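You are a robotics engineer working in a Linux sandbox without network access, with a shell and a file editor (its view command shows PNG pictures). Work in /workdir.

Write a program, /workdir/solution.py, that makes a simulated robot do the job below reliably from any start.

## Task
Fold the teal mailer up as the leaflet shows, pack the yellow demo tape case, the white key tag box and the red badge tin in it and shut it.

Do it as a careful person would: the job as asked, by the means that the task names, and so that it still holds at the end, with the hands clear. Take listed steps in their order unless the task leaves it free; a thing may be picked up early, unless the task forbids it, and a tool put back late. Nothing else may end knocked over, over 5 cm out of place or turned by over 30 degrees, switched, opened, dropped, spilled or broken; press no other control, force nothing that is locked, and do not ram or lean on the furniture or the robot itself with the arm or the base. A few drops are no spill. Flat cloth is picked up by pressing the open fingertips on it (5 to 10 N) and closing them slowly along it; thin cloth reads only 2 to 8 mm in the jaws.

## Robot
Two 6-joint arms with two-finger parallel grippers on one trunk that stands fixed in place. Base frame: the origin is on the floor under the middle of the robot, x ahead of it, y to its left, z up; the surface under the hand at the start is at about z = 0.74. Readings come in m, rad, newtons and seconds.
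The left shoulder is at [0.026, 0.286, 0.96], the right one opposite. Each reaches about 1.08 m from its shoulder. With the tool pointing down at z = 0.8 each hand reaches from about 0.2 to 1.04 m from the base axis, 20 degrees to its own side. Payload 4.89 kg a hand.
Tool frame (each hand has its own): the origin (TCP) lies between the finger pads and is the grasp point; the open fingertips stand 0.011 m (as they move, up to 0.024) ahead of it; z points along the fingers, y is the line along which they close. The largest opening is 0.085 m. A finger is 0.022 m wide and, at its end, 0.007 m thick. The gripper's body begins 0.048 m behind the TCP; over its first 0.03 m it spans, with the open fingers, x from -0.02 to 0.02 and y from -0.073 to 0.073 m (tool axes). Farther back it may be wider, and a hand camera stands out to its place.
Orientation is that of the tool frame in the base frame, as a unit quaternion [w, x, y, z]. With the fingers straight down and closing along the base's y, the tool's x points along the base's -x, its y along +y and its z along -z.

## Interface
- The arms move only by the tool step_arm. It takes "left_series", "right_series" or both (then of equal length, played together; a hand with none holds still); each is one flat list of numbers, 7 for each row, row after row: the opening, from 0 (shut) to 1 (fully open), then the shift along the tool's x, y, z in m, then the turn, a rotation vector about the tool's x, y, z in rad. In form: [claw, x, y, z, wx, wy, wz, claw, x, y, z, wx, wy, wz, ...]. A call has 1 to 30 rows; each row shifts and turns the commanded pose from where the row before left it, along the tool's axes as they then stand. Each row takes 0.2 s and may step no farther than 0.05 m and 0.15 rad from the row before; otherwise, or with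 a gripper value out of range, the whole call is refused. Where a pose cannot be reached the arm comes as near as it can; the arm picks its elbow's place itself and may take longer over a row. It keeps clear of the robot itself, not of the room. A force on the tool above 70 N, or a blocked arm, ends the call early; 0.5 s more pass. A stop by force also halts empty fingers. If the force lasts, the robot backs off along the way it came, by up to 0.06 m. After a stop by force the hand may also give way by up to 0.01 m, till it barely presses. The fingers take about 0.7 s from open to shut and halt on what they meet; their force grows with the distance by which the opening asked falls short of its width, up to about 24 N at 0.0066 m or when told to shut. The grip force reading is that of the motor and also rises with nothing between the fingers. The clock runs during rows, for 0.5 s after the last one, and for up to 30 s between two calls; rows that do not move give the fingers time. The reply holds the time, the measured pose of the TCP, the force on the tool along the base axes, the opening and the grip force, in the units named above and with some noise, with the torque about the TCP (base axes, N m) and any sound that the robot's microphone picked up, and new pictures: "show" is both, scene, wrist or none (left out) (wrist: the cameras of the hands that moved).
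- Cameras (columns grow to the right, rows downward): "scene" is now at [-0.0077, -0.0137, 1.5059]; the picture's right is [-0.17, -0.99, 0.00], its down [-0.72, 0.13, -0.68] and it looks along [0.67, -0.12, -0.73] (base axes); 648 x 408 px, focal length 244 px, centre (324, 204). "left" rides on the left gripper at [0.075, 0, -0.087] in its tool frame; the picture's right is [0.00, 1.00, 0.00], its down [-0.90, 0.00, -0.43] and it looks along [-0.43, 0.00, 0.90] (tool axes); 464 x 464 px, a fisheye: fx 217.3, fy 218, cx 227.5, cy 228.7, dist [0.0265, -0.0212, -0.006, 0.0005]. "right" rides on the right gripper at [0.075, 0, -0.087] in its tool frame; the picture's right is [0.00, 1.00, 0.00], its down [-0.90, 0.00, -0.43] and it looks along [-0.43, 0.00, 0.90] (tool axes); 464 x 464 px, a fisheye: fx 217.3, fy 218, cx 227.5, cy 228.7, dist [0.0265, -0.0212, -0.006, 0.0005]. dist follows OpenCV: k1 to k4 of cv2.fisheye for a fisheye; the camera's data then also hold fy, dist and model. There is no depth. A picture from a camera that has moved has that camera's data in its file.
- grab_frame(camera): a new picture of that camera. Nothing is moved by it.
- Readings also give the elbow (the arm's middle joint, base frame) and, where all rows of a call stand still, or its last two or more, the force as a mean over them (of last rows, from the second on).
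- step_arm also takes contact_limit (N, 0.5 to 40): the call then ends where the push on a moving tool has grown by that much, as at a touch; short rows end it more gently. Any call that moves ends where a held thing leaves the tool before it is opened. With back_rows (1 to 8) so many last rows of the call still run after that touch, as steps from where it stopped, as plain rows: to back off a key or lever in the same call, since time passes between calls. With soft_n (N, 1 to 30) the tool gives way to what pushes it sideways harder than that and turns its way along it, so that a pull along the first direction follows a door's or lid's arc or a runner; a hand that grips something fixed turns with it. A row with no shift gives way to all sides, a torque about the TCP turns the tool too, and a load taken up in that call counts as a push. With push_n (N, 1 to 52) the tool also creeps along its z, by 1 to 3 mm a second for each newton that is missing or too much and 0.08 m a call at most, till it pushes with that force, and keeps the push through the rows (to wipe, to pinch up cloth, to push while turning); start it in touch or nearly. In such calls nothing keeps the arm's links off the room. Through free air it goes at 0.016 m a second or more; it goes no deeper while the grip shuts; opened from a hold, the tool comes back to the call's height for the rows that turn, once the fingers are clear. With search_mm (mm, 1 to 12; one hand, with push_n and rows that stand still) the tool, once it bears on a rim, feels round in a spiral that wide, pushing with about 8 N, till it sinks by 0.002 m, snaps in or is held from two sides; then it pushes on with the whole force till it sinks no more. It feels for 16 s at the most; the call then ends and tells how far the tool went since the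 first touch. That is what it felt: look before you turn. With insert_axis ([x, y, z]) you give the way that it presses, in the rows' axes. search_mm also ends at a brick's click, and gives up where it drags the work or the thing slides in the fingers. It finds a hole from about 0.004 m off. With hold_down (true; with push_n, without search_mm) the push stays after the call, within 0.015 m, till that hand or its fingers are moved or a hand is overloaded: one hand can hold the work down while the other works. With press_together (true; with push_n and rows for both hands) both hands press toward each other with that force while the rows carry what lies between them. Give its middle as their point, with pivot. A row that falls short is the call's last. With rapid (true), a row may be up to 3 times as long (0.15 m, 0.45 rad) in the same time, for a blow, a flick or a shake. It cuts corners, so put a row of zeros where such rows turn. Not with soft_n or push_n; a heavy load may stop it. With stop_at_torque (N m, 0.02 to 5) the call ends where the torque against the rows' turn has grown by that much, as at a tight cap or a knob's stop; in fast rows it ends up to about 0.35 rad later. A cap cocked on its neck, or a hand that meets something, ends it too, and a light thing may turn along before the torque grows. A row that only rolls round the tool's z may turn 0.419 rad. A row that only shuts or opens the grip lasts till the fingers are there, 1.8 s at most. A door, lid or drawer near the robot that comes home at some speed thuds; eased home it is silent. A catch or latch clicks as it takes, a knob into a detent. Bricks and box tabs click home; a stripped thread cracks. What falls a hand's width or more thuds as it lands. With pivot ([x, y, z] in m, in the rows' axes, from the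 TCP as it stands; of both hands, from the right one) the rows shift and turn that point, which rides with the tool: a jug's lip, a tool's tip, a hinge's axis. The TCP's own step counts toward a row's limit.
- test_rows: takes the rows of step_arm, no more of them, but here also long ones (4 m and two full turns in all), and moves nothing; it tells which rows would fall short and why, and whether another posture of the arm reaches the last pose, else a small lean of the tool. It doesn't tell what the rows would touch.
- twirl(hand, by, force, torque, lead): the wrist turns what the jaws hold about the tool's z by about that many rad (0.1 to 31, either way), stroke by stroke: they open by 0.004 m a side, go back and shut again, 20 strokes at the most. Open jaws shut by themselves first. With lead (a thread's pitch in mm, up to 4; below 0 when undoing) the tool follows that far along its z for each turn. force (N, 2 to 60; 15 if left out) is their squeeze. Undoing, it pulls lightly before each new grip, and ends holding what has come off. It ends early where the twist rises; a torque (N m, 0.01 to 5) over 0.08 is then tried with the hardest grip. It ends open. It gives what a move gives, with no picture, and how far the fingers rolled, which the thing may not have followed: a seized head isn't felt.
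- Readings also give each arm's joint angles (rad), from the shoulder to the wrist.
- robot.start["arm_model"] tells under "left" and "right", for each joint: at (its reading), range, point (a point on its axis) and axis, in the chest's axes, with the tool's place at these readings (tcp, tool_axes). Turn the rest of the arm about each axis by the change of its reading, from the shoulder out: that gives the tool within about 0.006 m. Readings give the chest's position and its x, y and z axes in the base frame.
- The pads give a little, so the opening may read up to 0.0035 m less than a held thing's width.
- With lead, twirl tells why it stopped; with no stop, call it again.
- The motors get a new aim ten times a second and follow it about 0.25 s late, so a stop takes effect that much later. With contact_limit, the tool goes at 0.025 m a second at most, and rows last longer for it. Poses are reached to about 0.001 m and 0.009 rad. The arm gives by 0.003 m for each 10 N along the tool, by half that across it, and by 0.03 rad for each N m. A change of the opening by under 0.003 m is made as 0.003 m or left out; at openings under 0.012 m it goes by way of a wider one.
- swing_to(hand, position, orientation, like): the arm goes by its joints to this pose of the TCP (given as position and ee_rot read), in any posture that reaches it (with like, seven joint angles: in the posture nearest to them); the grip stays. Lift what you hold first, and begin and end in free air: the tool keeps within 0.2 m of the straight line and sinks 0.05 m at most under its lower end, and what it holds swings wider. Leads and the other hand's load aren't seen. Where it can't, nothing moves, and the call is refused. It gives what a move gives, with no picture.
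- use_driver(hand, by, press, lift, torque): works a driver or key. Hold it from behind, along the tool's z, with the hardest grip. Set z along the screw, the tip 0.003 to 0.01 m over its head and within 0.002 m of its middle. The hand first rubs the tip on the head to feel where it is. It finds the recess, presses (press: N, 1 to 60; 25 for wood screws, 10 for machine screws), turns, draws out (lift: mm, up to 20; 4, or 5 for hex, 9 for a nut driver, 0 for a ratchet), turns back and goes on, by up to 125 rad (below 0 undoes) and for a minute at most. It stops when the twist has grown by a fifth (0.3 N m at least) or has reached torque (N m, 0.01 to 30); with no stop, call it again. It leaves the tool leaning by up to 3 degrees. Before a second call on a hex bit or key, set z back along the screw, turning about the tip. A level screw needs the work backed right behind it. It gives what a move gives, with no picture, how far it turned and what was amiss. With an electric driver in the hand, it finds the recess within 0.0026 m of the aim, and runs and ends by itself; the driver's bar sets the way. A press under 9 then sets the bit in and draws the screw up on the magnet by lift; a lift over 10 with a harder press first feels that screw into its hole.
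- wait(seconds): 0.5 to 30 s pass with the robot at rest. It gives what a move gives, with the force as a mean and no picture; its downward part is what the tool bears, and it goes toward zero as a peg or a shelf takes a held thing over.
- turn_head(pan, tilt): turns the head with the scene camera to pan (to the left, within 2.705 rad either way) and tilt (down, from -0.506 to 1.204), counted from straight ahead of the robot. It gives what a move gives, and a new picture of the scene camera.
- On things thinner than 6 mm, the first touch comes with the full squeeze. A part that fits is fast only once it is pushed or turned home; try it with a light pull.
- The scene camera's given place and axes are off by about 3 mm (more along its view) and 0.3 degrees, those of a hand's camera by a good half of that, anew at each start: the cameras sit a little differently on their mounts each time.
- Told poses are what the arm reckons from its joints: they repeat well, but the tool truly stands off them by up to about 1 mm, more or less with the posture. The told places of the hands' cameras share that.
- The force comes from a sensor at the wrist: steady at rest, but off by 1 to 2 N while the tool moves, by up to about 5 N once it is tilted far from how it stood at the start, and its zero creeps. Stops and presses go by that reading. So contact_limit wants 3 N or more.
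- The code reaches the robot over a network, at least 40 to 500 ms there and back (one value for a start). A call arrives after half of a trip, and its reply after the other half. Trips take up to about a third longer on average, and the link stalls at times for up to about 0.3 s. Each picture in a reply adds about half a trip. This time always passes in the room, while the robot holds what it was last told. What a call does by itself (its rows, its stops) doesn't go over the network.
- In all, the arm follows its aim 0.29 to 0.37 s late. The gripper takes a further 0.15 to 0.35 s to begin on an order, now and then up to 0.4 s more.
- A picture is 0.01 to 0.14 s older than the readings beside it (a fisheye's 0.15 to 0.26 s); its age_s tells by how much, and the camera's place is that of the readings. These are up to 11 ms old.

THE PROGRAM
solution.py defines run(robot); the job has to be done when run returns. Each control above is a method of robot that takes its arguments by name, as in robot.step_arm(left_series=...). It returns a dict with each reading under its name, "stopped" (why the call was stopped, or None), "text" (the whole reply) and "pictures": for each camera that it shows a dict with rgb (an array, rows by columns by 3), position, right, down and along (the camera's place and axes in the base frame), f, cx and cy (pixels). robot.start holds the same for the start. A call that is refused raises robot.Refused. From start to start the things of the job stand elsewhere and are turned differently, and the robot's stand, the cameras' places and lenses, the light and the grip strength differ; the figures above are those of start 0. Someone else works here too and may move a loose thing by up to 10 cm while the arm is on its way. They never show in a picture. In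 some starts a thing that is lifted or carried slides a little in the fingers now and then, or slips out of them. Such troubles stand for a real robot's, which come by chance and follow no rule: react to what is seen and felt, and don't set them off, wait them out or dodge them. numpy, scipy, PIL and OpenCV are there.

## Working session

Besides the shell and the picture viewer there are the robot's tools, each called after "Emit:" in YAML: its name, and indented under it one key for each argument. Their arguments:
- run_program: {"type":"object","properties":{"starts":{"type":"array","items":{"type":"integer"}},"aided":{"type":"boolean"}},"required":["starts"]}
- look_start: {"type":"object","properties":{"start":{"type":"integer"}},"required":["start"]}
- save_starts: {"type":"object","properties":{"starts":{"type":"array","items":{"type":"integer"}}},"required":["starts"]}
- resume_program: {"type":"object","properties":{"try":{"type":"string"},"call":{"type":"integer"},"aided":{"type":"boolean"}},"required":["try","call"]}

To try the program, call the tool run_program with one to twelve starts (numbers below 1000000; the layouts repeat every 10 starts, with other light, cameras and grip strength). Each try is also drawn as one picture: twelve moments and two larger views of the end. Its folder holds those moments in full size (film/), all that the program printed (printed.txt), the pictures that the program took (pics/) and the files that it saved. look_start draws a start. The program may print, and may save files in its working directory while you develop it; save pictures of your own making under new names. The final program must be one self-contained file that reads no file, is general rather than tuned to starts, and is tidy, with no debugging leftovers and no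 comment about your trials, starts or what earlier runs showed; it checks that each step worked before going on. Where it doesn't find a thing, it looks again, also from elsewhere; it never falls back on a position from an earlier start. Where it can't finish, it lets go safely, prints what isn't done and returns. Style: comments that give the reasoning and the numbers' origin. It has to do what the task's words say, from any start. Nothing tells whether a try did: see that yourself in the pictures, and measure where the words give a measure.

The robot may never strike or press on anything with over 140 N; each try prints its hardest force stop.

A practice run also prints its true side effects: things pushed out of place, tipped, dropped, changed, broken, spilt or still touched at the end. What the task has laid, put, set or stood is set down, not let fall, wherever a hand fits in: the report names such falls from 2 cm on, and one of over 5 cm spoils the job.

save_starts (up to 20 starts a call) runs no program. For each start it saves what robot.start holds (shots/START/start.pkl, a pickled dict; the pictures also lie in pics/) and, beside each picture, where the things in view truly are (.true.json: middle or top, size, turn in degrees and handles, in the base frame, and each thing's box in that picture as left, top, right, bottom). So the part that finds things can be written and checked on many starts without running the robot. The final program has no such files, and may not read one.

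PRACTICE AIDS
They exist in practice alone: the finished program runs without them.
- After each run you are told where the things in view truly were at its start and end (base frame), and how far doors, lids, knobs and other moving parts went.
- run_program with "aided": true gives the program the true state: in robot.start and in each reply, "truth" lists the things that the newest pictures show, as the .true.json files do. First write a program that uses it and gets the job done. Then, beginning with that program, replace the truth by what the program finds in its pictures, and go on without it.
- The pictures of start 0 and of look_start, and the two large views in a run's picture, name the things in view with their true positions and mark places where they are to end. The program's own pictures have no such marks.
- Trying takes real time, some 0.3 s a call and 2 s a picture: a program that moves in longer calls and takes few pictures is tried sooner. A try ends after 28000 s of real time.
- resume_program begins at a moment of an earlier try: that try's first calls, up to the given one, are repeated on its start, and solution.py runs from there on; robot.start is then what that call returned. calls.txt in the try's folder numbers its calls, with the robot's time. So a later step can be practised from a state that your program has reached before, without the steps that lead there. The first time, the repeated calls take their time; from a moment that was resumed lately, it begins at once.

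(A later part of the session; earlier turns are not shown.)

View /workdir/pics/s.png

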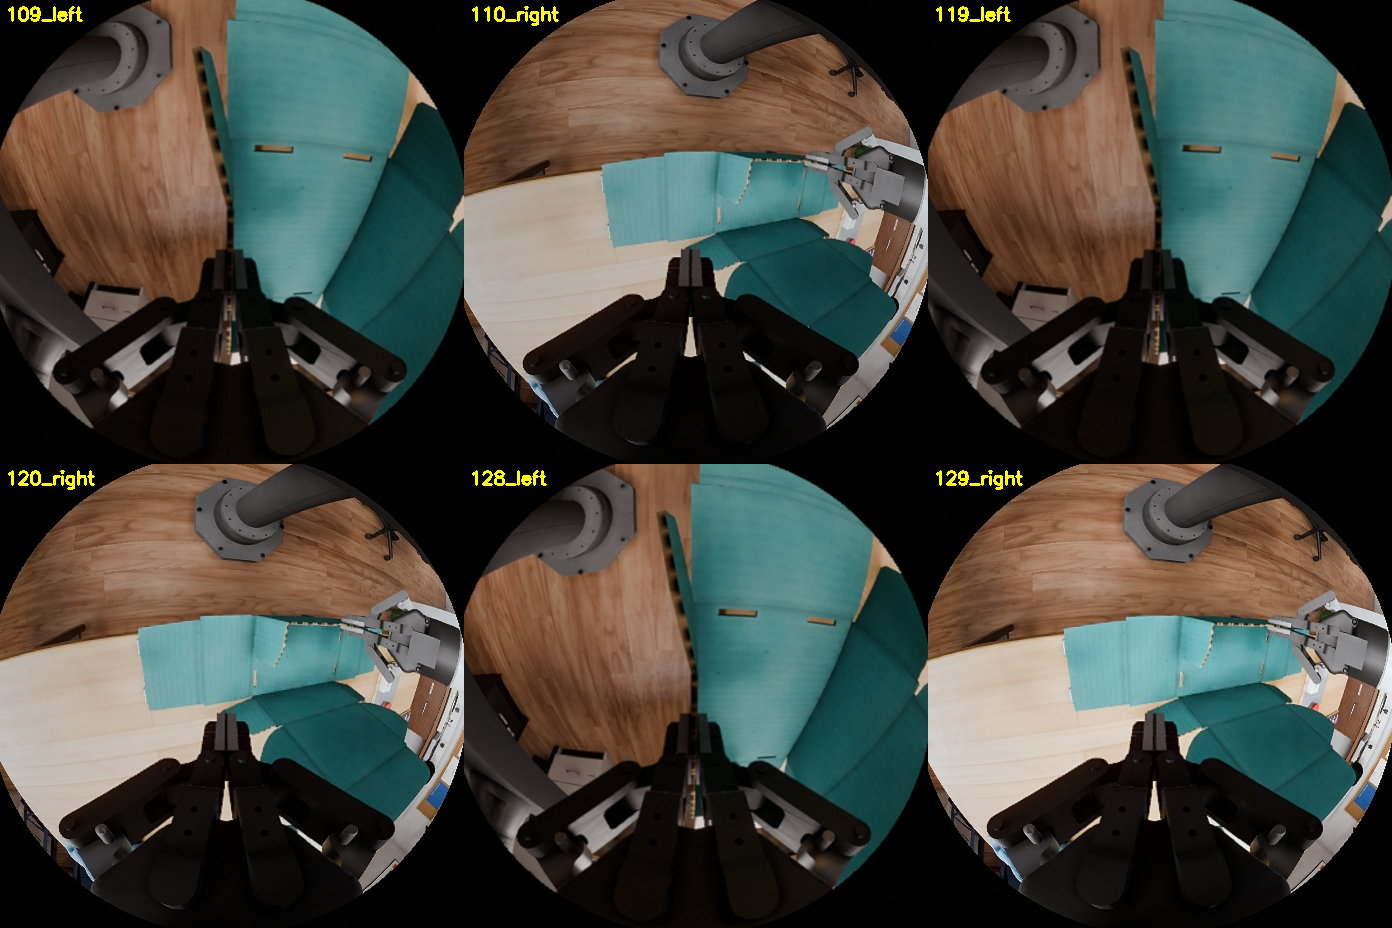

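```bash
cd /workdir && ls runs/041_start2/pics | tail -8; ls runs/033_start0/pics | wc -l; ls runs/033_start0/pics | tail -4; cat runs/041_start2/pics/129_right.json | head -c 600
```

```text
119_left.json
119_left.png
120_right.json
120_right.png
128_left.json
128_left.png
129_right.json
129_right.png
228
340_scene.json
340_scene.png
341_right.json
341_right.png
{"position": [0.4148, -0.4533, 0.9964], "right": [-0.025, 0.9292, 0.3687], "down": [0.908, -0.1332, 0.3972], "along": [0.4182, 0.3447, -0.8405], "f": 217.3, "cx": 227.5, "cy": 228.7, "fy": 218.0, "dist": [0.0265, -0.0212, -0.006, 0.0005], "model": "fisheye", "age_s": 0.254}
```

```bash
cd /workdir && ls && wc -l src/* && cat src/a_model.py
```

```text
__pycache__
bak
build.sh
dry.py
dry2.py
geo.py
kin.py
lib.py
pics
runs
shots
solution.py
src
start0
steps.py
t1.py
t2.py
t3.py
t4.py
t5.py
t6.py
tail_survey.py
tools
  169 src/a_model.py
  300 src/b_vision.py
  246 src/c_motion.py
  727 src/d_job.py
  106 src/z_dev.py
 1548 total
"""Fold the teal mailer, pack the three things in it and shut it.

Lengths are in mm and angles in degrees. The mailer's frame has its origin on the table under the middle of
the base panel, u to the right, v toward the lid (away from the robot) and w up.

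The plan follows the leaflet. A flat panel cannot be pinched off the table, so the blank is first drawn to the
table's near edge, where a finger gets under it. Folded card springs back, so each crease is overbent and held
for a while. The mailer weighs next to nothing: one hand holds it while the other folds.
"""
import itertools
import re
from dataclasses import dataclass, replace

import cv2
import numpy as np
from scipy.spatial.transform import Rotation


class Trouble(Exception):
    """A step did not work out as it should."""


class Slipped(Trouble):
    """What a hand held is gone from its jaws."""


# ---------------------------------------------------------------------------------------------------- geometry

def vec(*values):
    return np.array(values, float)


def cos(angle):
    return np.cos(np.radians(angle))


def sin(angle):
    return np.sin(np.radians(angle))


def unit(v):
    return np.asarray(v, float) / np.linalg.norm(v)


def turn(angle, axis=(0, 0, 1)):
    return Rotation.from_rotvec(unit(axis) * np.radians(angle)).as_matrix()


def blend(first, second, share):
    """The orientation that lies this share of the way from the first to the second."""
    way = Rotation.from_matrix(first.T @ second).as_rotvec()
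    return first @ Rotation.from_rotvec(way * np.clip(share, 0, 1)).as_matrix()


def wrap(angle, low, span=360):
    return (angle - low) % span + low


def densely(corners, spacing):
    """Points along a closed outline, which a fisheye shows as curved."""
    corners = np.asarray(corners, float)
    return np.vstack([np.linspace(a, b, int(np.linalg.norm(b - a) / spacing) + 1, endpoint=False)
                      for a, b in zip(corners, np.roll(corners, -1, 0))])


class Frame:
    """A level frame: its origin in the base frame and its turn about the vertical."""

    def __init__(self, x, y, z, yaw):
        self.origin, self.yaw, self.axes = vec(x, y, z), yaw, turn(yaw)

    def to_base(self, points):
        return self.origin + np.asarray(points, float) @ self.axes.T

    def from_base(self, points):
        return (np.asarray(points, float) - self.origin) @ self.axes

    def moved(self, u, v, w=0, yaw=0):
        return Frame(*self.to_base((u, v, w)), self.yaw + yaw)

    def offset(self, other):
        """The move that takes this frame to the other."""
        return vec(*self.from_base(other.origin), wrap(other.yaw - self.yaw, -180))

    def agrees(self, other, within, angle):
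        u, v, _, yaw = self.offset(other)
        return np.hypot(u, v) < within and abs(yaw) < angle


TABLE = 740     # about; the fingertips measure it before anything depends on it

# The blank, measured in pictures of it lying flat; the card's thickness is what the jaws read on it.
CARD = 2.8
HALF_U, HALF_V = 93.3, 59.0     # the creases round the base
LID_HINGE, LID_DEPTH = 72.7, 114.7
WALL_U = 89.8                   # middle of a finished side wall: outer wall, ears and inner wall
CASE, KEY_BOX, TIN, BOARD = (109, 69, 17), (74, 40, 17), (54, 54, 18), (140, 260, 9)
SIDES = {'left': -1, 'right': 1}
ENDS = {'front': -1, 'back': 1}


def blank_panels():
    """name: (parent, a point on its crease, the way from the crease into the panel, outline)"""
    def box(u0, u1, v0, v1):
        return [(u0, v0), (u1, v0), (u1, v1), (u0, v1)]

    ear = [(90.5, 62.5), (142, 62.5), (146, 66), (146, 111.5), (121, 126), (90.5, 127)]
    wing = [(82, 134), (92, 135), (105, 141), (120, 152), (133, 166), (144, 182), (144, 215), (82, 238)]
    flap = [(77.5, 245), (77.5, 293), (72.5, 305), (60.5, 310)]
    panels = {
        'base': (None, None, None, box(-HALF_U, HALF_U, -HALF_V, HALF_V)),
        'front wall': ('base', (0, -HALF_V), (0, -1), box(-90.5, 90.5, -HALF_V, -130)),
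        'back wall': ('base', (0, HALF_V), (0, 1), box(-90.5, 90.5, HALF_V, 130.3)),
        'lid': ('back wall', (0, 130.3), (0, 1), box(-82, 82, 130.3, 245)),
        'flap': ('lid', (0, 245), (0, 1), flap + [(-u, v) for u, v in flap[::-1]]),
    }
    for side, s in SIDES.items():
        for name, parent, crease, outline in (
                ('front ear', 'front wall', 90.5, [(u, -v) for u, v in ear]),
                ('back ear', 'back wall', 90.5, ear),
                ('wing', 'lid', 82, wing),
                ('outer wall', 'base', HALF_U, box(HALF_U, 164.3, -60.5, 60.5)),
                ('wall top', f'{side} outer wall', 164.3, box(164.3, 171.3, -55.5, 55.5)),
                ('inner wall', f'{side} wall top', 171.3, box(171.3, 242, -54.5, 54.5))):
            panels[f'{side} {name}'] = (parent, (s * crease, 0), (s, 0), [(s * u, v) for u, v in outline])
    return panels


PANELS = blank_panels()
OUTLINES = {name: densely([(u, v, 0) for u, v in panel[3]], 25) for name, panel in PANELS.items()}


def mailer_faces(folds):
    """Each panel's outline and normal in the mailer's frame, with the creases at these angles."""
    placed = {'base': (np.eye(3), vec(0, 0, CARD / 2))}
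    for name, (parent, point, way, _) in PANELS.items():
        if parent:
            bend, point = turn(folds.get(name, 0), (way[1], -way[0], 0)), vec(*point, 0)
            axes, shift = placed[parent]
            placed[name] = axes @ bend, shift + axes @ (point - bend @ point)
    return [(OUTLINES[name] @ axes.T + shift, axes[:, 2]) for name, (axes, shift) in placed.items()]


@dataclass
class Lying:
    """How a thing lies: the frame under its middle, and its extent along that frame's axes."""
    frame: Frame
    size: tuple

    def covers(self, point, margin=0):
        return bool(np.all(np.abs(self.frame.from_base(point)[:2]) < vec(*self.size[:2]) / 2 + margin))

    def corners(self):
        signs = np.array(list(itertools.product((-0.5, 0.5), (-0.5, 0.5), (0, 1))))
        return self.frame.to_base(signs * self.size)

    def top(self):
        return self.frame.origin[2] + self.size[2]

    def overlaps(self, other):
        """Whether the two, seen from above, come within 3 mm of each other."""
        outline = densely(self.corners()[[0, 2, 6, 4]], 4)
        return self.covers(other.frame.origin) or any(other.covers(point, 3) for point in outline)

    def distance(self, points):
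        """From the nearest of these points; below 0 if one is inside."""
        beyond = np.abs(self.frame.from_base(points) - (0, 0, self.size[2] / 2)) - vec(*self.size) / 2
        return (np.linalg.norm(np.maximum(beyond, 0), axis=1) + np.minimum(beyond.max(1), 0)).min()
```

```bash
cd /workdir && cat src/b_vision.py
```

```text
# ------------------------------------------------------------------------------------------------------ seeing

class View:
    """A picture with its camera."""

    def __init__(self, picture):
        self.lens = picture
        self.place = 1000 * vec(*picture['position'])
        self.axes = np.array([picture['right'], picture['down'], picture['along']], float)
        self.rgb = cv2.GaussianBlur(np.asarray(picture['rgb'], np.float32), (0, 0), 0.7)
        r, g, b = cv2.split(self.rgb)
        # In any light the card's green exceeds its red by 25 levels or more, with blue close to green; on wood,
        # mat and robot it does so by 5 at most. The map runs from +1 (card) to -1 (something else).
        self.teal = np.clip((g - r - 0.5 * np.abs(b - g - 4) - 14) / 10, -1, 1)
        # The black hands and the fisheye's rim hide what is behind them, and so count neither way.
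        hidden = (self.rgb.max(2) < 85) & (self.teal < 0) & (np.abs(r - b) < 18)
        self.known = 1 - cv2.dilate(hidden.astype(np.float32), np.ones((3, 3)))
        self.teal *= self.known

    def project(self, points):
        x, y, z = np.moveaxis((points - self.place) @ self.axes.T, -1, 0)
        radius = np.maximum(np.hypot(x, y), 1e-6)
        off_axis = np.arctan2(radius, z)
        if self.lens.get('model') == 'fisheye':
            within = np.minimum(off_axis, 1.2)     # the polynomial holds only inside the picture
            bent = off_axis * (1 + sum(k * within ** (2 * i + 2) for i, k in enumerate(self.lens['dist'])))
        else:
            bent = np.tan(np.minimum(off_axis, 1.45))
        return np.stack([self.lens['cx'] + self.lens['f'] * bent * x / radius,
                         self.lens['cy'] + self.lens.get('fy', self.lens['f']) * bent * y / radius], -1)

    def plan(self, image, frame, reach, grain):
        """The image as seen from straight above on the frame's level: rows along v, columns along u."""
        u, v = np.meshgrid(*(np.arange(-round(r / grain), round(r / grain) + 1) * grain for r in reach))
        pixels = self.project(frame.to_base(np.stack([u, v, 0 * u], -1))).astype(np.float32)
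        return cv2.remap(image, pixels, None, cv2.INTER_LINEAR)

    def mailer_cover(self, frame, faces):
        """The pixels that the mailer would cover."""
        cover = np.zeros(self.teal.shape, np.uint8)
        eye = frame.from_base(self.place)
        for outline, normal in faces:
            near_face = outline + normal * np.sign(normal @ (eye - outline[0])) * CARD / 2
            cv2.fillPoly(cover, [np.int32(16 * self.project(frame.to_base(near_face)))], 1, shift=4)
        return cover

    def solid_cover(self, points):
        """The pixels that a convex body would cover."""
        hull = cv2.convexHull(np.int32(16 * self.project(points)))
        return cv2.fillConvexPoly(np.zeros(self.teal.shape, np.uint8), hull, 1, shift=4)


def total(image, cover):
    return cv2.mean(image, cover)[0] * cv2.countNonZero(cover)


def climb(score, start, steps, halvings=5):
    """The nearest maximum of score, by trying a step along each axis and halving the steps."""
    best, height, steps = vec(*start), score(vec(*start)), vec(*steps)
    for _ in range(halvings):
        for _ in range(20):
            before = height
            for step in np.vstack([np.diag(steps), -np.diag(steps)]):
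                if step.any() and (there := score(best + step)) > height:
                    best, height = best + step, there
            if height == before:
                break
        steps /= 2
    return best, height


def peak(scores, frame, grain):
    """The highest score of a plan and the frame at its place."""
    _, height, _, (column, row) = cv2.minMaxLoc(scores)
    rows, columns = scores.shape
    return height, frame.moved((column - columns // 2) * grain, (row - rows // 2) * grain)


def search_blank(views, level):
    """Roughly where the flat blank lies, anywhere in reach and at any turn."""
    grain, middle = 6, Frame(750, 0, level, 0)
    seen = sum(view.plan(view.teal, middle, (480, 750), grain) for view in views)
    found = []
    for yaw in range(-180, 180, 4):
        shape = np.zeros((111, 111), np.float32)
        for outline, _ in mailer_faces({}):
            cv2.fillPoly(shape, [np.int32(np.round((outline @ turn(yaw).T)[:, :2] / grain + 55))], 1)
        height, frame = peak(cv2.filter2D(seen, -1, shape, borderType=cv2.BORDER_CONSTANT), middle, grain)
        found.append((height, frame.moved(0, 0, yaw=yaw)))
    return max(found, key=lambda f: f[0])[1]


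def mailer_score(views, frame, folds):
    faces = mailer_faces(folds)
    return sum(total(view.teal, view.mailer_cover(frame, faces)) for view in views)


def mailer_match(views, frame, folds):
    """How much of the card in view, on and close round the mailer's outline, agrees with it: 0 to 1."""
    faces, both, either = mailer_faces(folds), 0, 200    # a few pixels prove nothing
    for view in views:
        cover = view.mailer_cover(frame, faces)
        teal = (view.teal > 0) & (cv2.dilate(cover, np.ones((25, 25))) > 0)
        cover = (cover > 0) & (view.known > 0)
        both, either = both + np.sum(teal & cover), either + np.sum(teal | cover)
    return both / either


def fit_mailer(views, frame, folds, loose=(), lift=False):
    """Shifts and turns the mailer, and bends its loose creases, till its outline covers the card best.

    With lift, the height is fitted too; it follows from the blank's known size."""
    def apply(x):
        return frame.moved(*x[:4]), {**folds, **dict(zip(loose, x[4:]))}

    start = [0, 0, 0, 0] + [folds.get(name, 0) for name in loose]
    best, _ = climb(lambda x: mailer_score(views, *apply(x)), start, [8, 8, 8 * lift, 3] + [8] * len(loose))
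    return apply(best)


def crease_angle(views, frame, folds, name, angles):
    """Which of these angles of one crease the pictures bear out best."""
    return max(angles, key=lambda angle: mailer_score(views, frame, {**folds, name: angle}))


def find_table_edge(view, level):
    """A frame on the table's near edge with v pointing onto the table, or None.

    The camera has to be over the table, so that the top is seen straight against the darker floor."""
    grain, found = 1.5, []
    light = np.log(view.rgb[..., 1] + 10)
    usable = cv2.erode(np.float32(view.teal < 0), np.ones((7, 7)))
    for yaw in np.arange(-98, -81.9, 0.5):
        middle = Frame(view.place[0] - 150, view.place[1], level, yaw)
        plan, valid = (view.plan(image, middle, (330, 160), grain) for image in (light, usable))
        # Each column has one vote at most: the top is lighter than the floor by 30 % or more.
        beyond, before = np.roll(plan, -2, 0), np.roll(plan, 2, 0)
        is_top = beyond > np.percentile(plan, 90) - 0.3
        step = np.clip((beyond - before) / 0.3, 0, 1) * is_top * (valid > 0.99)
        votes = cv2.GaussianBlur(step[3:-3].sum(1, keepdims=True), (1, 0), 0, sigmaY=1.5) * grain
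        found.append(peak(votes, middle, grain))
    length, frame = max(found, key=lambda f: f[0])
    return frame if length > 150 else None


def patch(image, width, height, du=0, dv=0):
    """The mean of a plan over a rectangle that stands off from each pixel by (du, dv); all in pixels."""
    mean = cv2.blur(image, (int(width) | 1, int(height) | 1))
    return np.roll(mean, (-round(dv), -round(du)), (0, 1))


def rims(plan, size, grain, band):
    """The plan's means just inside and just outside a rectangle centred on each pixel.

    The sides come in the order -u, -v, +u, +v."""
    a, b, band = size[0] / grain, size[1] / grain, band / grain
    inside, outside = [], []
    for sign in (-1, 1):
        for means, off in ((inside, -band), (outside, band)):
            means.append(patch(plan, band, 0.8 * b, du=sign * (a / 2 + off)))
            means.append(patch(plan, 0.8 * a, band, dv=sign * (b / 2 + off)))
    return np.array(inside), np.array(outside)


def find_board(view, near):
    """The order board under the frame `near`: a grey mat that is bluer than the table round it. Or None.

    Things may hide its far end, so only its near two thirds are matched."""
    grain, part, found = 2, (BOARD[0], 170), []
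    r, g, b = cv2.split(view.rgb)
    grey = np.where(view.teal < 0, np.clip((b - r) / (b + r + 20), -0.1, 0.05), -0.1)
    for yaw in range(-12, 13, 2):
        middle = near.moved(0, -40, BOARD[2], yaw)
        inside, outside = rims(view.plan(grey, middle, (170, 220), grain), part, grain, 7)
        steps = np.clip(inside - outside, 0, 0.1)[:3]
        found.append(peak(np.cbrt(steps.prod(0))[50:-50, 45:-45], middle, grain))
    height, frame = max(found, key=lambda f: f[0])
    return Lying(frame.moved(0, (BOARD[1] - part[1]) / 2, -BOARD[2]), BOARD) if height > 0.015 else None


class Coloured:
    """A thing that is found by its colour.

    poses maps each extent that it can lie with to the points that span its coloured part, and to those of a
    face that glare may bleach, if there is one. fill is the share of that part that labels leave coloured."""

    def __init__(self, name, colour, poses, fill):
        self.name, self.colour, self.poses, self.fill = name, colour, poses, fill

    def covers(self, view, lying):
        return [view.solid_cover(lying.frame.to_base(points)) for points in self.poses[lying.size]]

    def fit(self, views, lying, yaws=(0,)):
        gains = [np.where(self.colour(view), 1, -0.3 * view.known).astype(np.float32) for view in views]

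        def score(x):
            moved = Lying(lying.frame.moved(x[0], x[1], 0, x[2]), lying.size)
            return sum(weight * total(gain, cover) for view, gain in zip(views, gains)
                       for weight, cover in zip((1, -0.7), self.covers(view, moved)))

        x, height = max((climb(score, (0, 0, yaw), (8, 8, 8)) for yaw in yaws), key=lambda f: f[1])
        return height, Lying(lying.frame.moved(x[0], x[1], 0, x[2]), lying.size)

    def certainty(self, view, lying):
        """1 where the outline is filled with the colour, and none of it lies just outside."""
        mask, (body, *bleached) = self.colour(view), self.covers(view, lying)
        rim = np.ones((max(5, int(np.sqrt(body.sum()) / 2)),) * 2)
        sure = (body > sum(bleached)) & (view.known > 0)
        within = np.sum(mask * cv2.dilate(body, np.ones((3, 3)))) / (np.sum(mask * cv2.dilate(body, rim)) + 20)
        return min(within, np.sum(mask & sure) / (self.fill * sure.sum() + 20))

    def search(self, views, area, reach):
        grain, level = 3, area.moved(0, 0, 20)
        seen = sum(view.plan(np.float32(self.colour(view)), level, reach, grain) for view in views)
        rough = peak(cv2.GaussianBlur(seen, (0, 0), 20 / grain), area, grain)[1]
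        _, lying = max((self.fit(views, Lying(rough, size), range(-90, 90, 30)) for size in self.poses),
                       key=lambda f: f[0])
        return max(self.certainty(view, lying) for view in views), lying

    def refine(self, views, lying):
        """The last view decides; the others settle what cannot be seen in it."""
        _, lying = self.fit(views, lying)
        return self.certainty(views[-1], lying), lying


def yellow(view):
    """Haze pales the case, but leaves its green 35 levels further above its blue than the table's."""
    r, g, b = cv2.split(view.rgb)
    wood = (g > np.percentile(g, 70)) & (r > b + 5)
    return (g - b > (np.median((g - b)[wood]) if wood.any() else 20) + 20) & (g - b > 0.8 * (r - g)) & (r > g - 25)


def red(view):
    """The tin's lid scores 75 or more by this measure; the floor, the reddest wood, scores 30."""
    r, g, b = cv2.split(view.rgb)
    return r - g - 1.5 * np.abs(g - b) > 45


def case_poses():
    def face(a, b, height):
        return densely([(-a / 2, -b / 2, height), (a / 2, -b / 2, height), (a / 2, b / 2, height),
                        (-a / 2, b / 2, height)], 30)

    length, height, thickness = CASE
    standing = length, thickness, height
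    return {standing: (np.vstack([face(length, thickness, 0), face(*standing)]), face(*standing)),
            CASE: (np.vstack([face(length, height, 0), face(*CASE)]),)}


def tin_poses():
    """Only the tin's lid, the upper half of it, is red."""
    width, height = TIN[1:]
    ring = [(width / 2 * cos(a), width / 2 * sin(a)) for a in range(0, 360, 15)]
    return {TIN: (np.array([(x, y, z) for x, y in ring for z in (height / 2, height)]),)}


class White:
    """The key box. White is hard to tell from a bright table, so it is found by the look of its top."""
    name = 'white key tag box'

    @staticmethod
    def scores(plan, size, grain):
        """How much a rectangle round each pixel looks like that top: 1 for a clear case.

        It has a step on every side, within them an even, colourless and bright margin, and dark lettering."""
        inside, outside = rims(plan, size, grain, 2.5)
        white = inside.mean(0)
        steps = np.sqrt(np.clip(np.linalg.norm(inside - outside, axis=-1) / 45, 0, 1)).mean(0)
        uneven = np.linalg.norm(inside - white, axis=-1).mean(0) / 45
        tinted = np.clip(white.max(-1) - white.min(-1) - 18, 0, None) / 30
        dull = np.clip(outside[..., 2].mean(0) + 12 - white[..., 2], 0, None) / 30
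        lettering = np.clip((white - patch(plan, 36 / grain, 6 / grain))[..., 1] / 15, 0, 1)
        return steps - uneven - tinted - dull + 0.2 * lettering

    def scan(self, view, lying, reach, grain, yaws):
        found, size, cut = [], lying.size, int(45 / grain)
        for yaw in yaws:
            top = lying.frame.moved(0, 0, size[2], yaw)
            scores = self.scores(view.plan(view.rgb, top, (reach + 45, reach + 45), grain), size, grain)
            score, frame = peak(scores[cut:-cut, cut:-cut], top, grain)
            found.append((score, Lying(frame.moved(0, 0, -size[2]), size)))
        return max(found, key=lambda f: f[0])

    def search(self, views, area, reach):
        on_side = KEY_BOX[0], KEY_BOX[2], KEY_BOX[1]
        found = []
        for view, (size, doubt) in itertools.product(views, ((KEY_BOX, 0), (on_side, 0.15))):
            rough = self.scan(view, Lying(area, size), max(reach), 2.5, range(-90, 90, 7))[1]
            score, lying = self.refine([view], rough)
            found.append((score - doubt, lying))
        return max(found, key=lambda f: f[0])

    def refine(self, views, lying):
        return self.scan(views[-1], lying, 10, 0.5, range(-7, 8))


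THINGS = (Coloured('yellow demo tape case', yellow, case_poses(), fill=0.4), White(),
          Coloured('red badge tin', red, tin_poses(), fill=0.75))
```

```bash
cd /workdir && cat src/c_motion.py
```

```text
# ------------------------------------------------------------------------------------------------------ moving

OPEN = 85
UP, FRONT = vec(0, 0, 1), vec(0, -1, 0)


def tool(body, camera=FRONT):
    """Tool axes with the hand's body lying this way from its fingertips, and its camera toward that side."""
    z = -unit(body)
    x = unit(camera - z * (z @ camera))
    return np.stack([x, np.cross(z, x), z], 1)


def leaning(lean, azimuth=-90):
    """Tool axes with the camera at this azimuth from u and the body leaning toward it; the jaws stay level."""
    way = vec(cos(azimuth), sin(azimuth), 0)
    return tool(way * sin(lean) + UP * cos(lean), way)


def leaning_aside(lean, side):
    """Tool axes with the body leaning to the left (side -1) or right (1), and the camera toward the robot."""
    return tool((side * sin(lean), 0, cos(lean)))


def tip_ahead(gap):
    """How far the fingertips stand ahead of the TCP: they swing on links, from 11 mm when open to 24 mm."""
    return np.sqrt(57.5 ** 2 - (gap / 2 - 5.7) ** 2) - 33


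@dataclass
class Pose:
    """The middle between the fingertips, the tool's axes and the width between the pads.

    It is given in its own frame or, without one, in the frame that the hands are working in."""
    tip: np.ndarray
    axes: np.ndarray
    gap: float = 0
    frame: Frame = None

    def shifted(self, *by):
        return replace(self, tip=self.tip + vec(*by))

    def backed(self, by):
        return self.shifted(*(-by * self.axes[:, 2]))

    def opened(self, gap):
        return replace(self, gap=gap)

    def hull(self):
        """Points on the outside of the hand and its camera, in the pose's frame."""
        # Height over the fingertips, half width and half span of pads, links and body, from wrist pictures.
        height, width, span = np.array([
            (0, 11, self.gap / 2 + 7.5), (12, 12, self.gap / 2 + 7.5), (18, 12, self.gap / 2 + 13),
            (40, 12, self.gap / 2 + 15), (47, 13, self.gap / 2 + 30), (60, 20, self.gap / 2 + 31),
            (85, 30, self.gap / 8 + 60), (110, 39, 45), (200, 42, 42)]).T
        rings = [(0, h, np.interp(h, height, width), np.interp(h, height, span)) for h in range(0, 200, 5)]
        rings += [(67, h, 28, 22) for h in range(90, 150, 8)]
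        points = np.vstack([densely([(x - a, -b, -h), (x + a, -b, -h), (x + a, b, -h), (x - a, b, -h)], 5)
                            for x, h, a, b in rings])
        return self.tip + points @ self.axes.T


class Crease:
    """A crease of the mailer: a point on it, and the ways its panel runs at 0 and at 90 degrees."""

    def __init__(self, point, flat, raised):
        self.point, self.flat, self.raised = vec(*point), vec(*flat), vec(*raised)

    def push(self, angle, out, axes, along=(0, 0, 0), off=0):
        """The pose in which shut fingertips bear on the panel's outer face, `out` from the crease."""
        normal = self.flat * sin(angle) - self.raised * cos(angle)
        spot = self.point + along + out * (self.flat * cos(angle) + self.raised * sin(angle))
        # The fingertips' end is a rectangle of 22 by 15 mm, which touches with its nearest edge or corner.
        half, facing = vec(11, 7.5), normal @ axes[:, :2]
        inward = axes[:, :2] @ (half * np.clip(4 * facing, -1, 1))
        return Pose(spot + inward + normal * (CARD / 2 + off + half @ np.abs(facing) - inward @ normal), axes)


class Hand:
    """One gripper. The robot's rows are steps from the commanded pose, so that pose is kept here."""

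    def __init__(self, arms, name):
        self.arms, self.name, self.side = arms, name, SIDES[name]
        joint = arms.reply['arm_model'][name]['point'][0]
        self.first_axis = 1000 * (arms.reply['chest position'] + vec(*joint) @ arms.reply['chest axes'])[:2]
        self.gap = min(self.opening(), OPEN)
        self.gripping = self.pressing = False
        self.held = 0       # the width that the jaws read on what they hold
        self.tcp, self.axes = self.measured()

    def reading(self, name):
        return np.array(self.arms.reply[f'{self.name}_{name}'], float)

    def opening(self):
        return 1000 * float(self.reading('finger_gap'))

    def force(self):
        return self.reading('contact_force')

    def measured(self):
        return 1000 * self.reading('position'), Rotation.from_quat(np.roll(self.reading('ee_rot'), -1)).as_matrix()

    @property
    def pose(self):
        frame = self.arms.frame
        tip = frame.from_base(self.tcp + self.axes[:, 2] * tip_ahead(self.gap))
        return Pose(tip, frame.axes.T @ self.axes, self.gap)

    def aim(self, pose):
        """A pose as the TCP, the axes and the gap in the base frame. Jaws that grip keep their gap."""
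        frame, gap = pose.frame or self.arms.frame, self.gap if self.gripping else pose.gap
        axes = frame.axes @ pose.axes
        return frame.to_base(pose.tip) - axes[:, 2] * tip_ahead(gap), axes, gap

    def rows(self, aims, step):
        """The aims split into rows of at most `step` mm and 8 degrees, just within the robot's limit."""
        rows, tcp, axes = [], self.tcp, self.axes
        for next_tcp, next_axes, gap in aims:
            angle = np.degrees(Rotation.from_matrix(axes.T @ next_axes).magnitude())
            count = int(max(np.linalg.norm(next_tcp - tcp) / step, angle / 8) + 0.999) or 1
            rows += [(tcp + (next_tcp - tcp) * i / count, blend(axes, next_axes, i / count), gap)
                     for i in range(1, count + 1)]
            tcp, axes = next_tcp, next_axes
        return rows

    def series(self, rows):
        numbers, tcp, axes = [], self.tcp, self.axes
        for next_tcp, next_axes, gap in rows:
            numbers += [0 if self.gripping else gap / OPEN, *((next_tcp - tcp) @ axes / 1000),
                        *Rotation.from_matrix(axes.T @ next_axes).as_rotvec()]
            tcp, axes = next_tcp, next_axes
        return [float(number) for number in numbers]

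    def go(self, *path, step=45, rest=0):
        self.arms.go({self: path}, step, rest)

    def feel(self, pose, limit=4, step=2):
        """Goes slowly toward the pose; tells whether the hand met something on the way."""
        return self.arms.go({self: [pose]}, step, contact_limit=limit)

    def press(self, force):
        """Presses straight down, and keeps pressing while the other hand works."""
        still = self.series([(self.tcp, self.axes, self.gap)] * 6)
        self.arms.call('step_arm', **{f'{self.name}_series': still}, push_n=force, hold_down=True,
                       insert_axis=[float(x) for x in -UP @ self.axes])
        self.tcp, self.axes = self.measured()
        self.pressing = True

    def ease_off(self):
        """Lifts a pressing hand till it is free: only then is its measured pose the commanded one again."""
        for _ in range(5):
            if not self.pressing:
                break
            rows = [(self.tcp + UP * rise, self.axes, self.gap) for rise in (11, 22, 22)]
            self.arms.call('step_arm', **{f'{self.name}_series': self.series(rows)})
            self.tcp, self.axes = self.measured()
            self.pressing = bool(self.arms.reply['stopped']) or self.force()[2] > 4
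        self.pressing = False

    def grip(self, width):
        """Shuts the jaws on something of this width; tells whether that is what they have."""
        pose = self.pose
        self.gap, self.gripping = width, True
        self.go(pose, rest=4)
        # The pads' give makes the reading up to 3.5 mm short; on card it is true.
        if max(width / 2, width - 5) < self.opening() < width + 3:
            self.held = self.opening()
        return bool(self.held)

    def release(self, gap):
        pose = self.pose
        self.gripping, self.held = False, 0
        self.go(pose.opened(min(gap, OPEN)), rest=4)

    def reaches(self, *path):
        rows = self.rows([self.aim(pose) for pose in path], 300)
        test = self.arms.robot.test_rows(**{f'{self.name}_series': self.series(rows[-30:])})
        return 'every row is in reach' in test['text']


class Arms:
    """Both hands, with the frame that they work in and what the robot last told."""

    def __init__(self, robot):
        self.robot, self.reply, self.clicks = robot, robot.start, 0
        self.frame = Frame(0, 0, TABLE, -90)
        self.hands = self.left, self.right = Hand(self, 'left'), Hand(self, 'right')

    def other(self, hand):
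        return self.left if hand is self.right else self.right

    def call(self, control, **arguments):
        try:
            self.reply = getattr(self.robot, control)(**arguments)
        except self.robot.Refused as refusal:
            raise Trouble(f'the robot refused a move: {refusal}') from refusal
        self.clicks += ''.join(re.findall(r'heard:.*', self.reply['text'])).count('click')

    def wait(self, seconds):
        self.call('wait', seconds=seconds)

    def look(self, *hands):
        """New views from these hands, taken once they are at rest, as a picture is up to 0.26 s old."""
        self.wait(0.5)
        return [View(self.robot.grab_frame(camera=hand.name)['pictures'][hand.name]) for hand in hands]

    def go(self, paths, step=45, rest=0, **options):
        """Takes each hand through its poses, then rests for some rows. Tells whether a touch ended the move."""
        for hand in paths:
            hand.ease_off()
        plans = {hand: hand.rows([hand.aim(pose) for pose in path], step) for hand, path in paths.items()}
        for _ in range(20):
            length = max(map(len, plans.values()), default=0) + rest
            if not length:
                return False
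            plans, rest = {hand: rows + rows[-1:] * (length - len(rows)) for hand, rows in plans.items()}, 0
            self.call('step_arm', **{f'{hand.name}_series': hand.series(rows[:30]) for hand, rows in plans.items()},
                      **options)
            text, stopped = self.reply['text'], self.reply['stopped']
            touched, short = 'as much as was asked' in text, 'out of reach' in text
            done = int(re.search(r'row (\d+)', text)[1]) if stopped or short else min(length, 30)
            if (stopped or short) and not touched:
                self.wait(0.5)      # stopped at speed, the arm swings back to where it is now commanded
            for hand, rows in plans.items():
                hand.tcp, hand.axes, hand.gap = rows[done - 1]
                if stopped or short:
                    hand.tcp, hand.axes = hand.measured()
            self.check_holds()
            if touched:
                return True
            if short and done == length:
                raise Trouble('a hand cannot reach its place')
            # A light thing that shifts against the fingers stops the call too; then the move goes on.
            if stopped and not short and 'left the tool' not in text:
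                raise Trouble('a hand ran into something')
            # So it does after a row on the way that is out of reach, by cutting that corner.
            onward = min(done + 2, length - 1) if short else done - bool(stopped)
            plans = {hand: hand.rows(rows[onward:], 45) for hand, rows in plans.items()}
        raise Trouble('the arms keep being stopped')

    def check_holds(self):
        for hand in self.hands:
            if hand.held and hand.opening() < max(hand.held / 2, hand.held - 6):
                hand.held = 0
                raise Slipped(f'the {hand.name} hand lost its hold')
```

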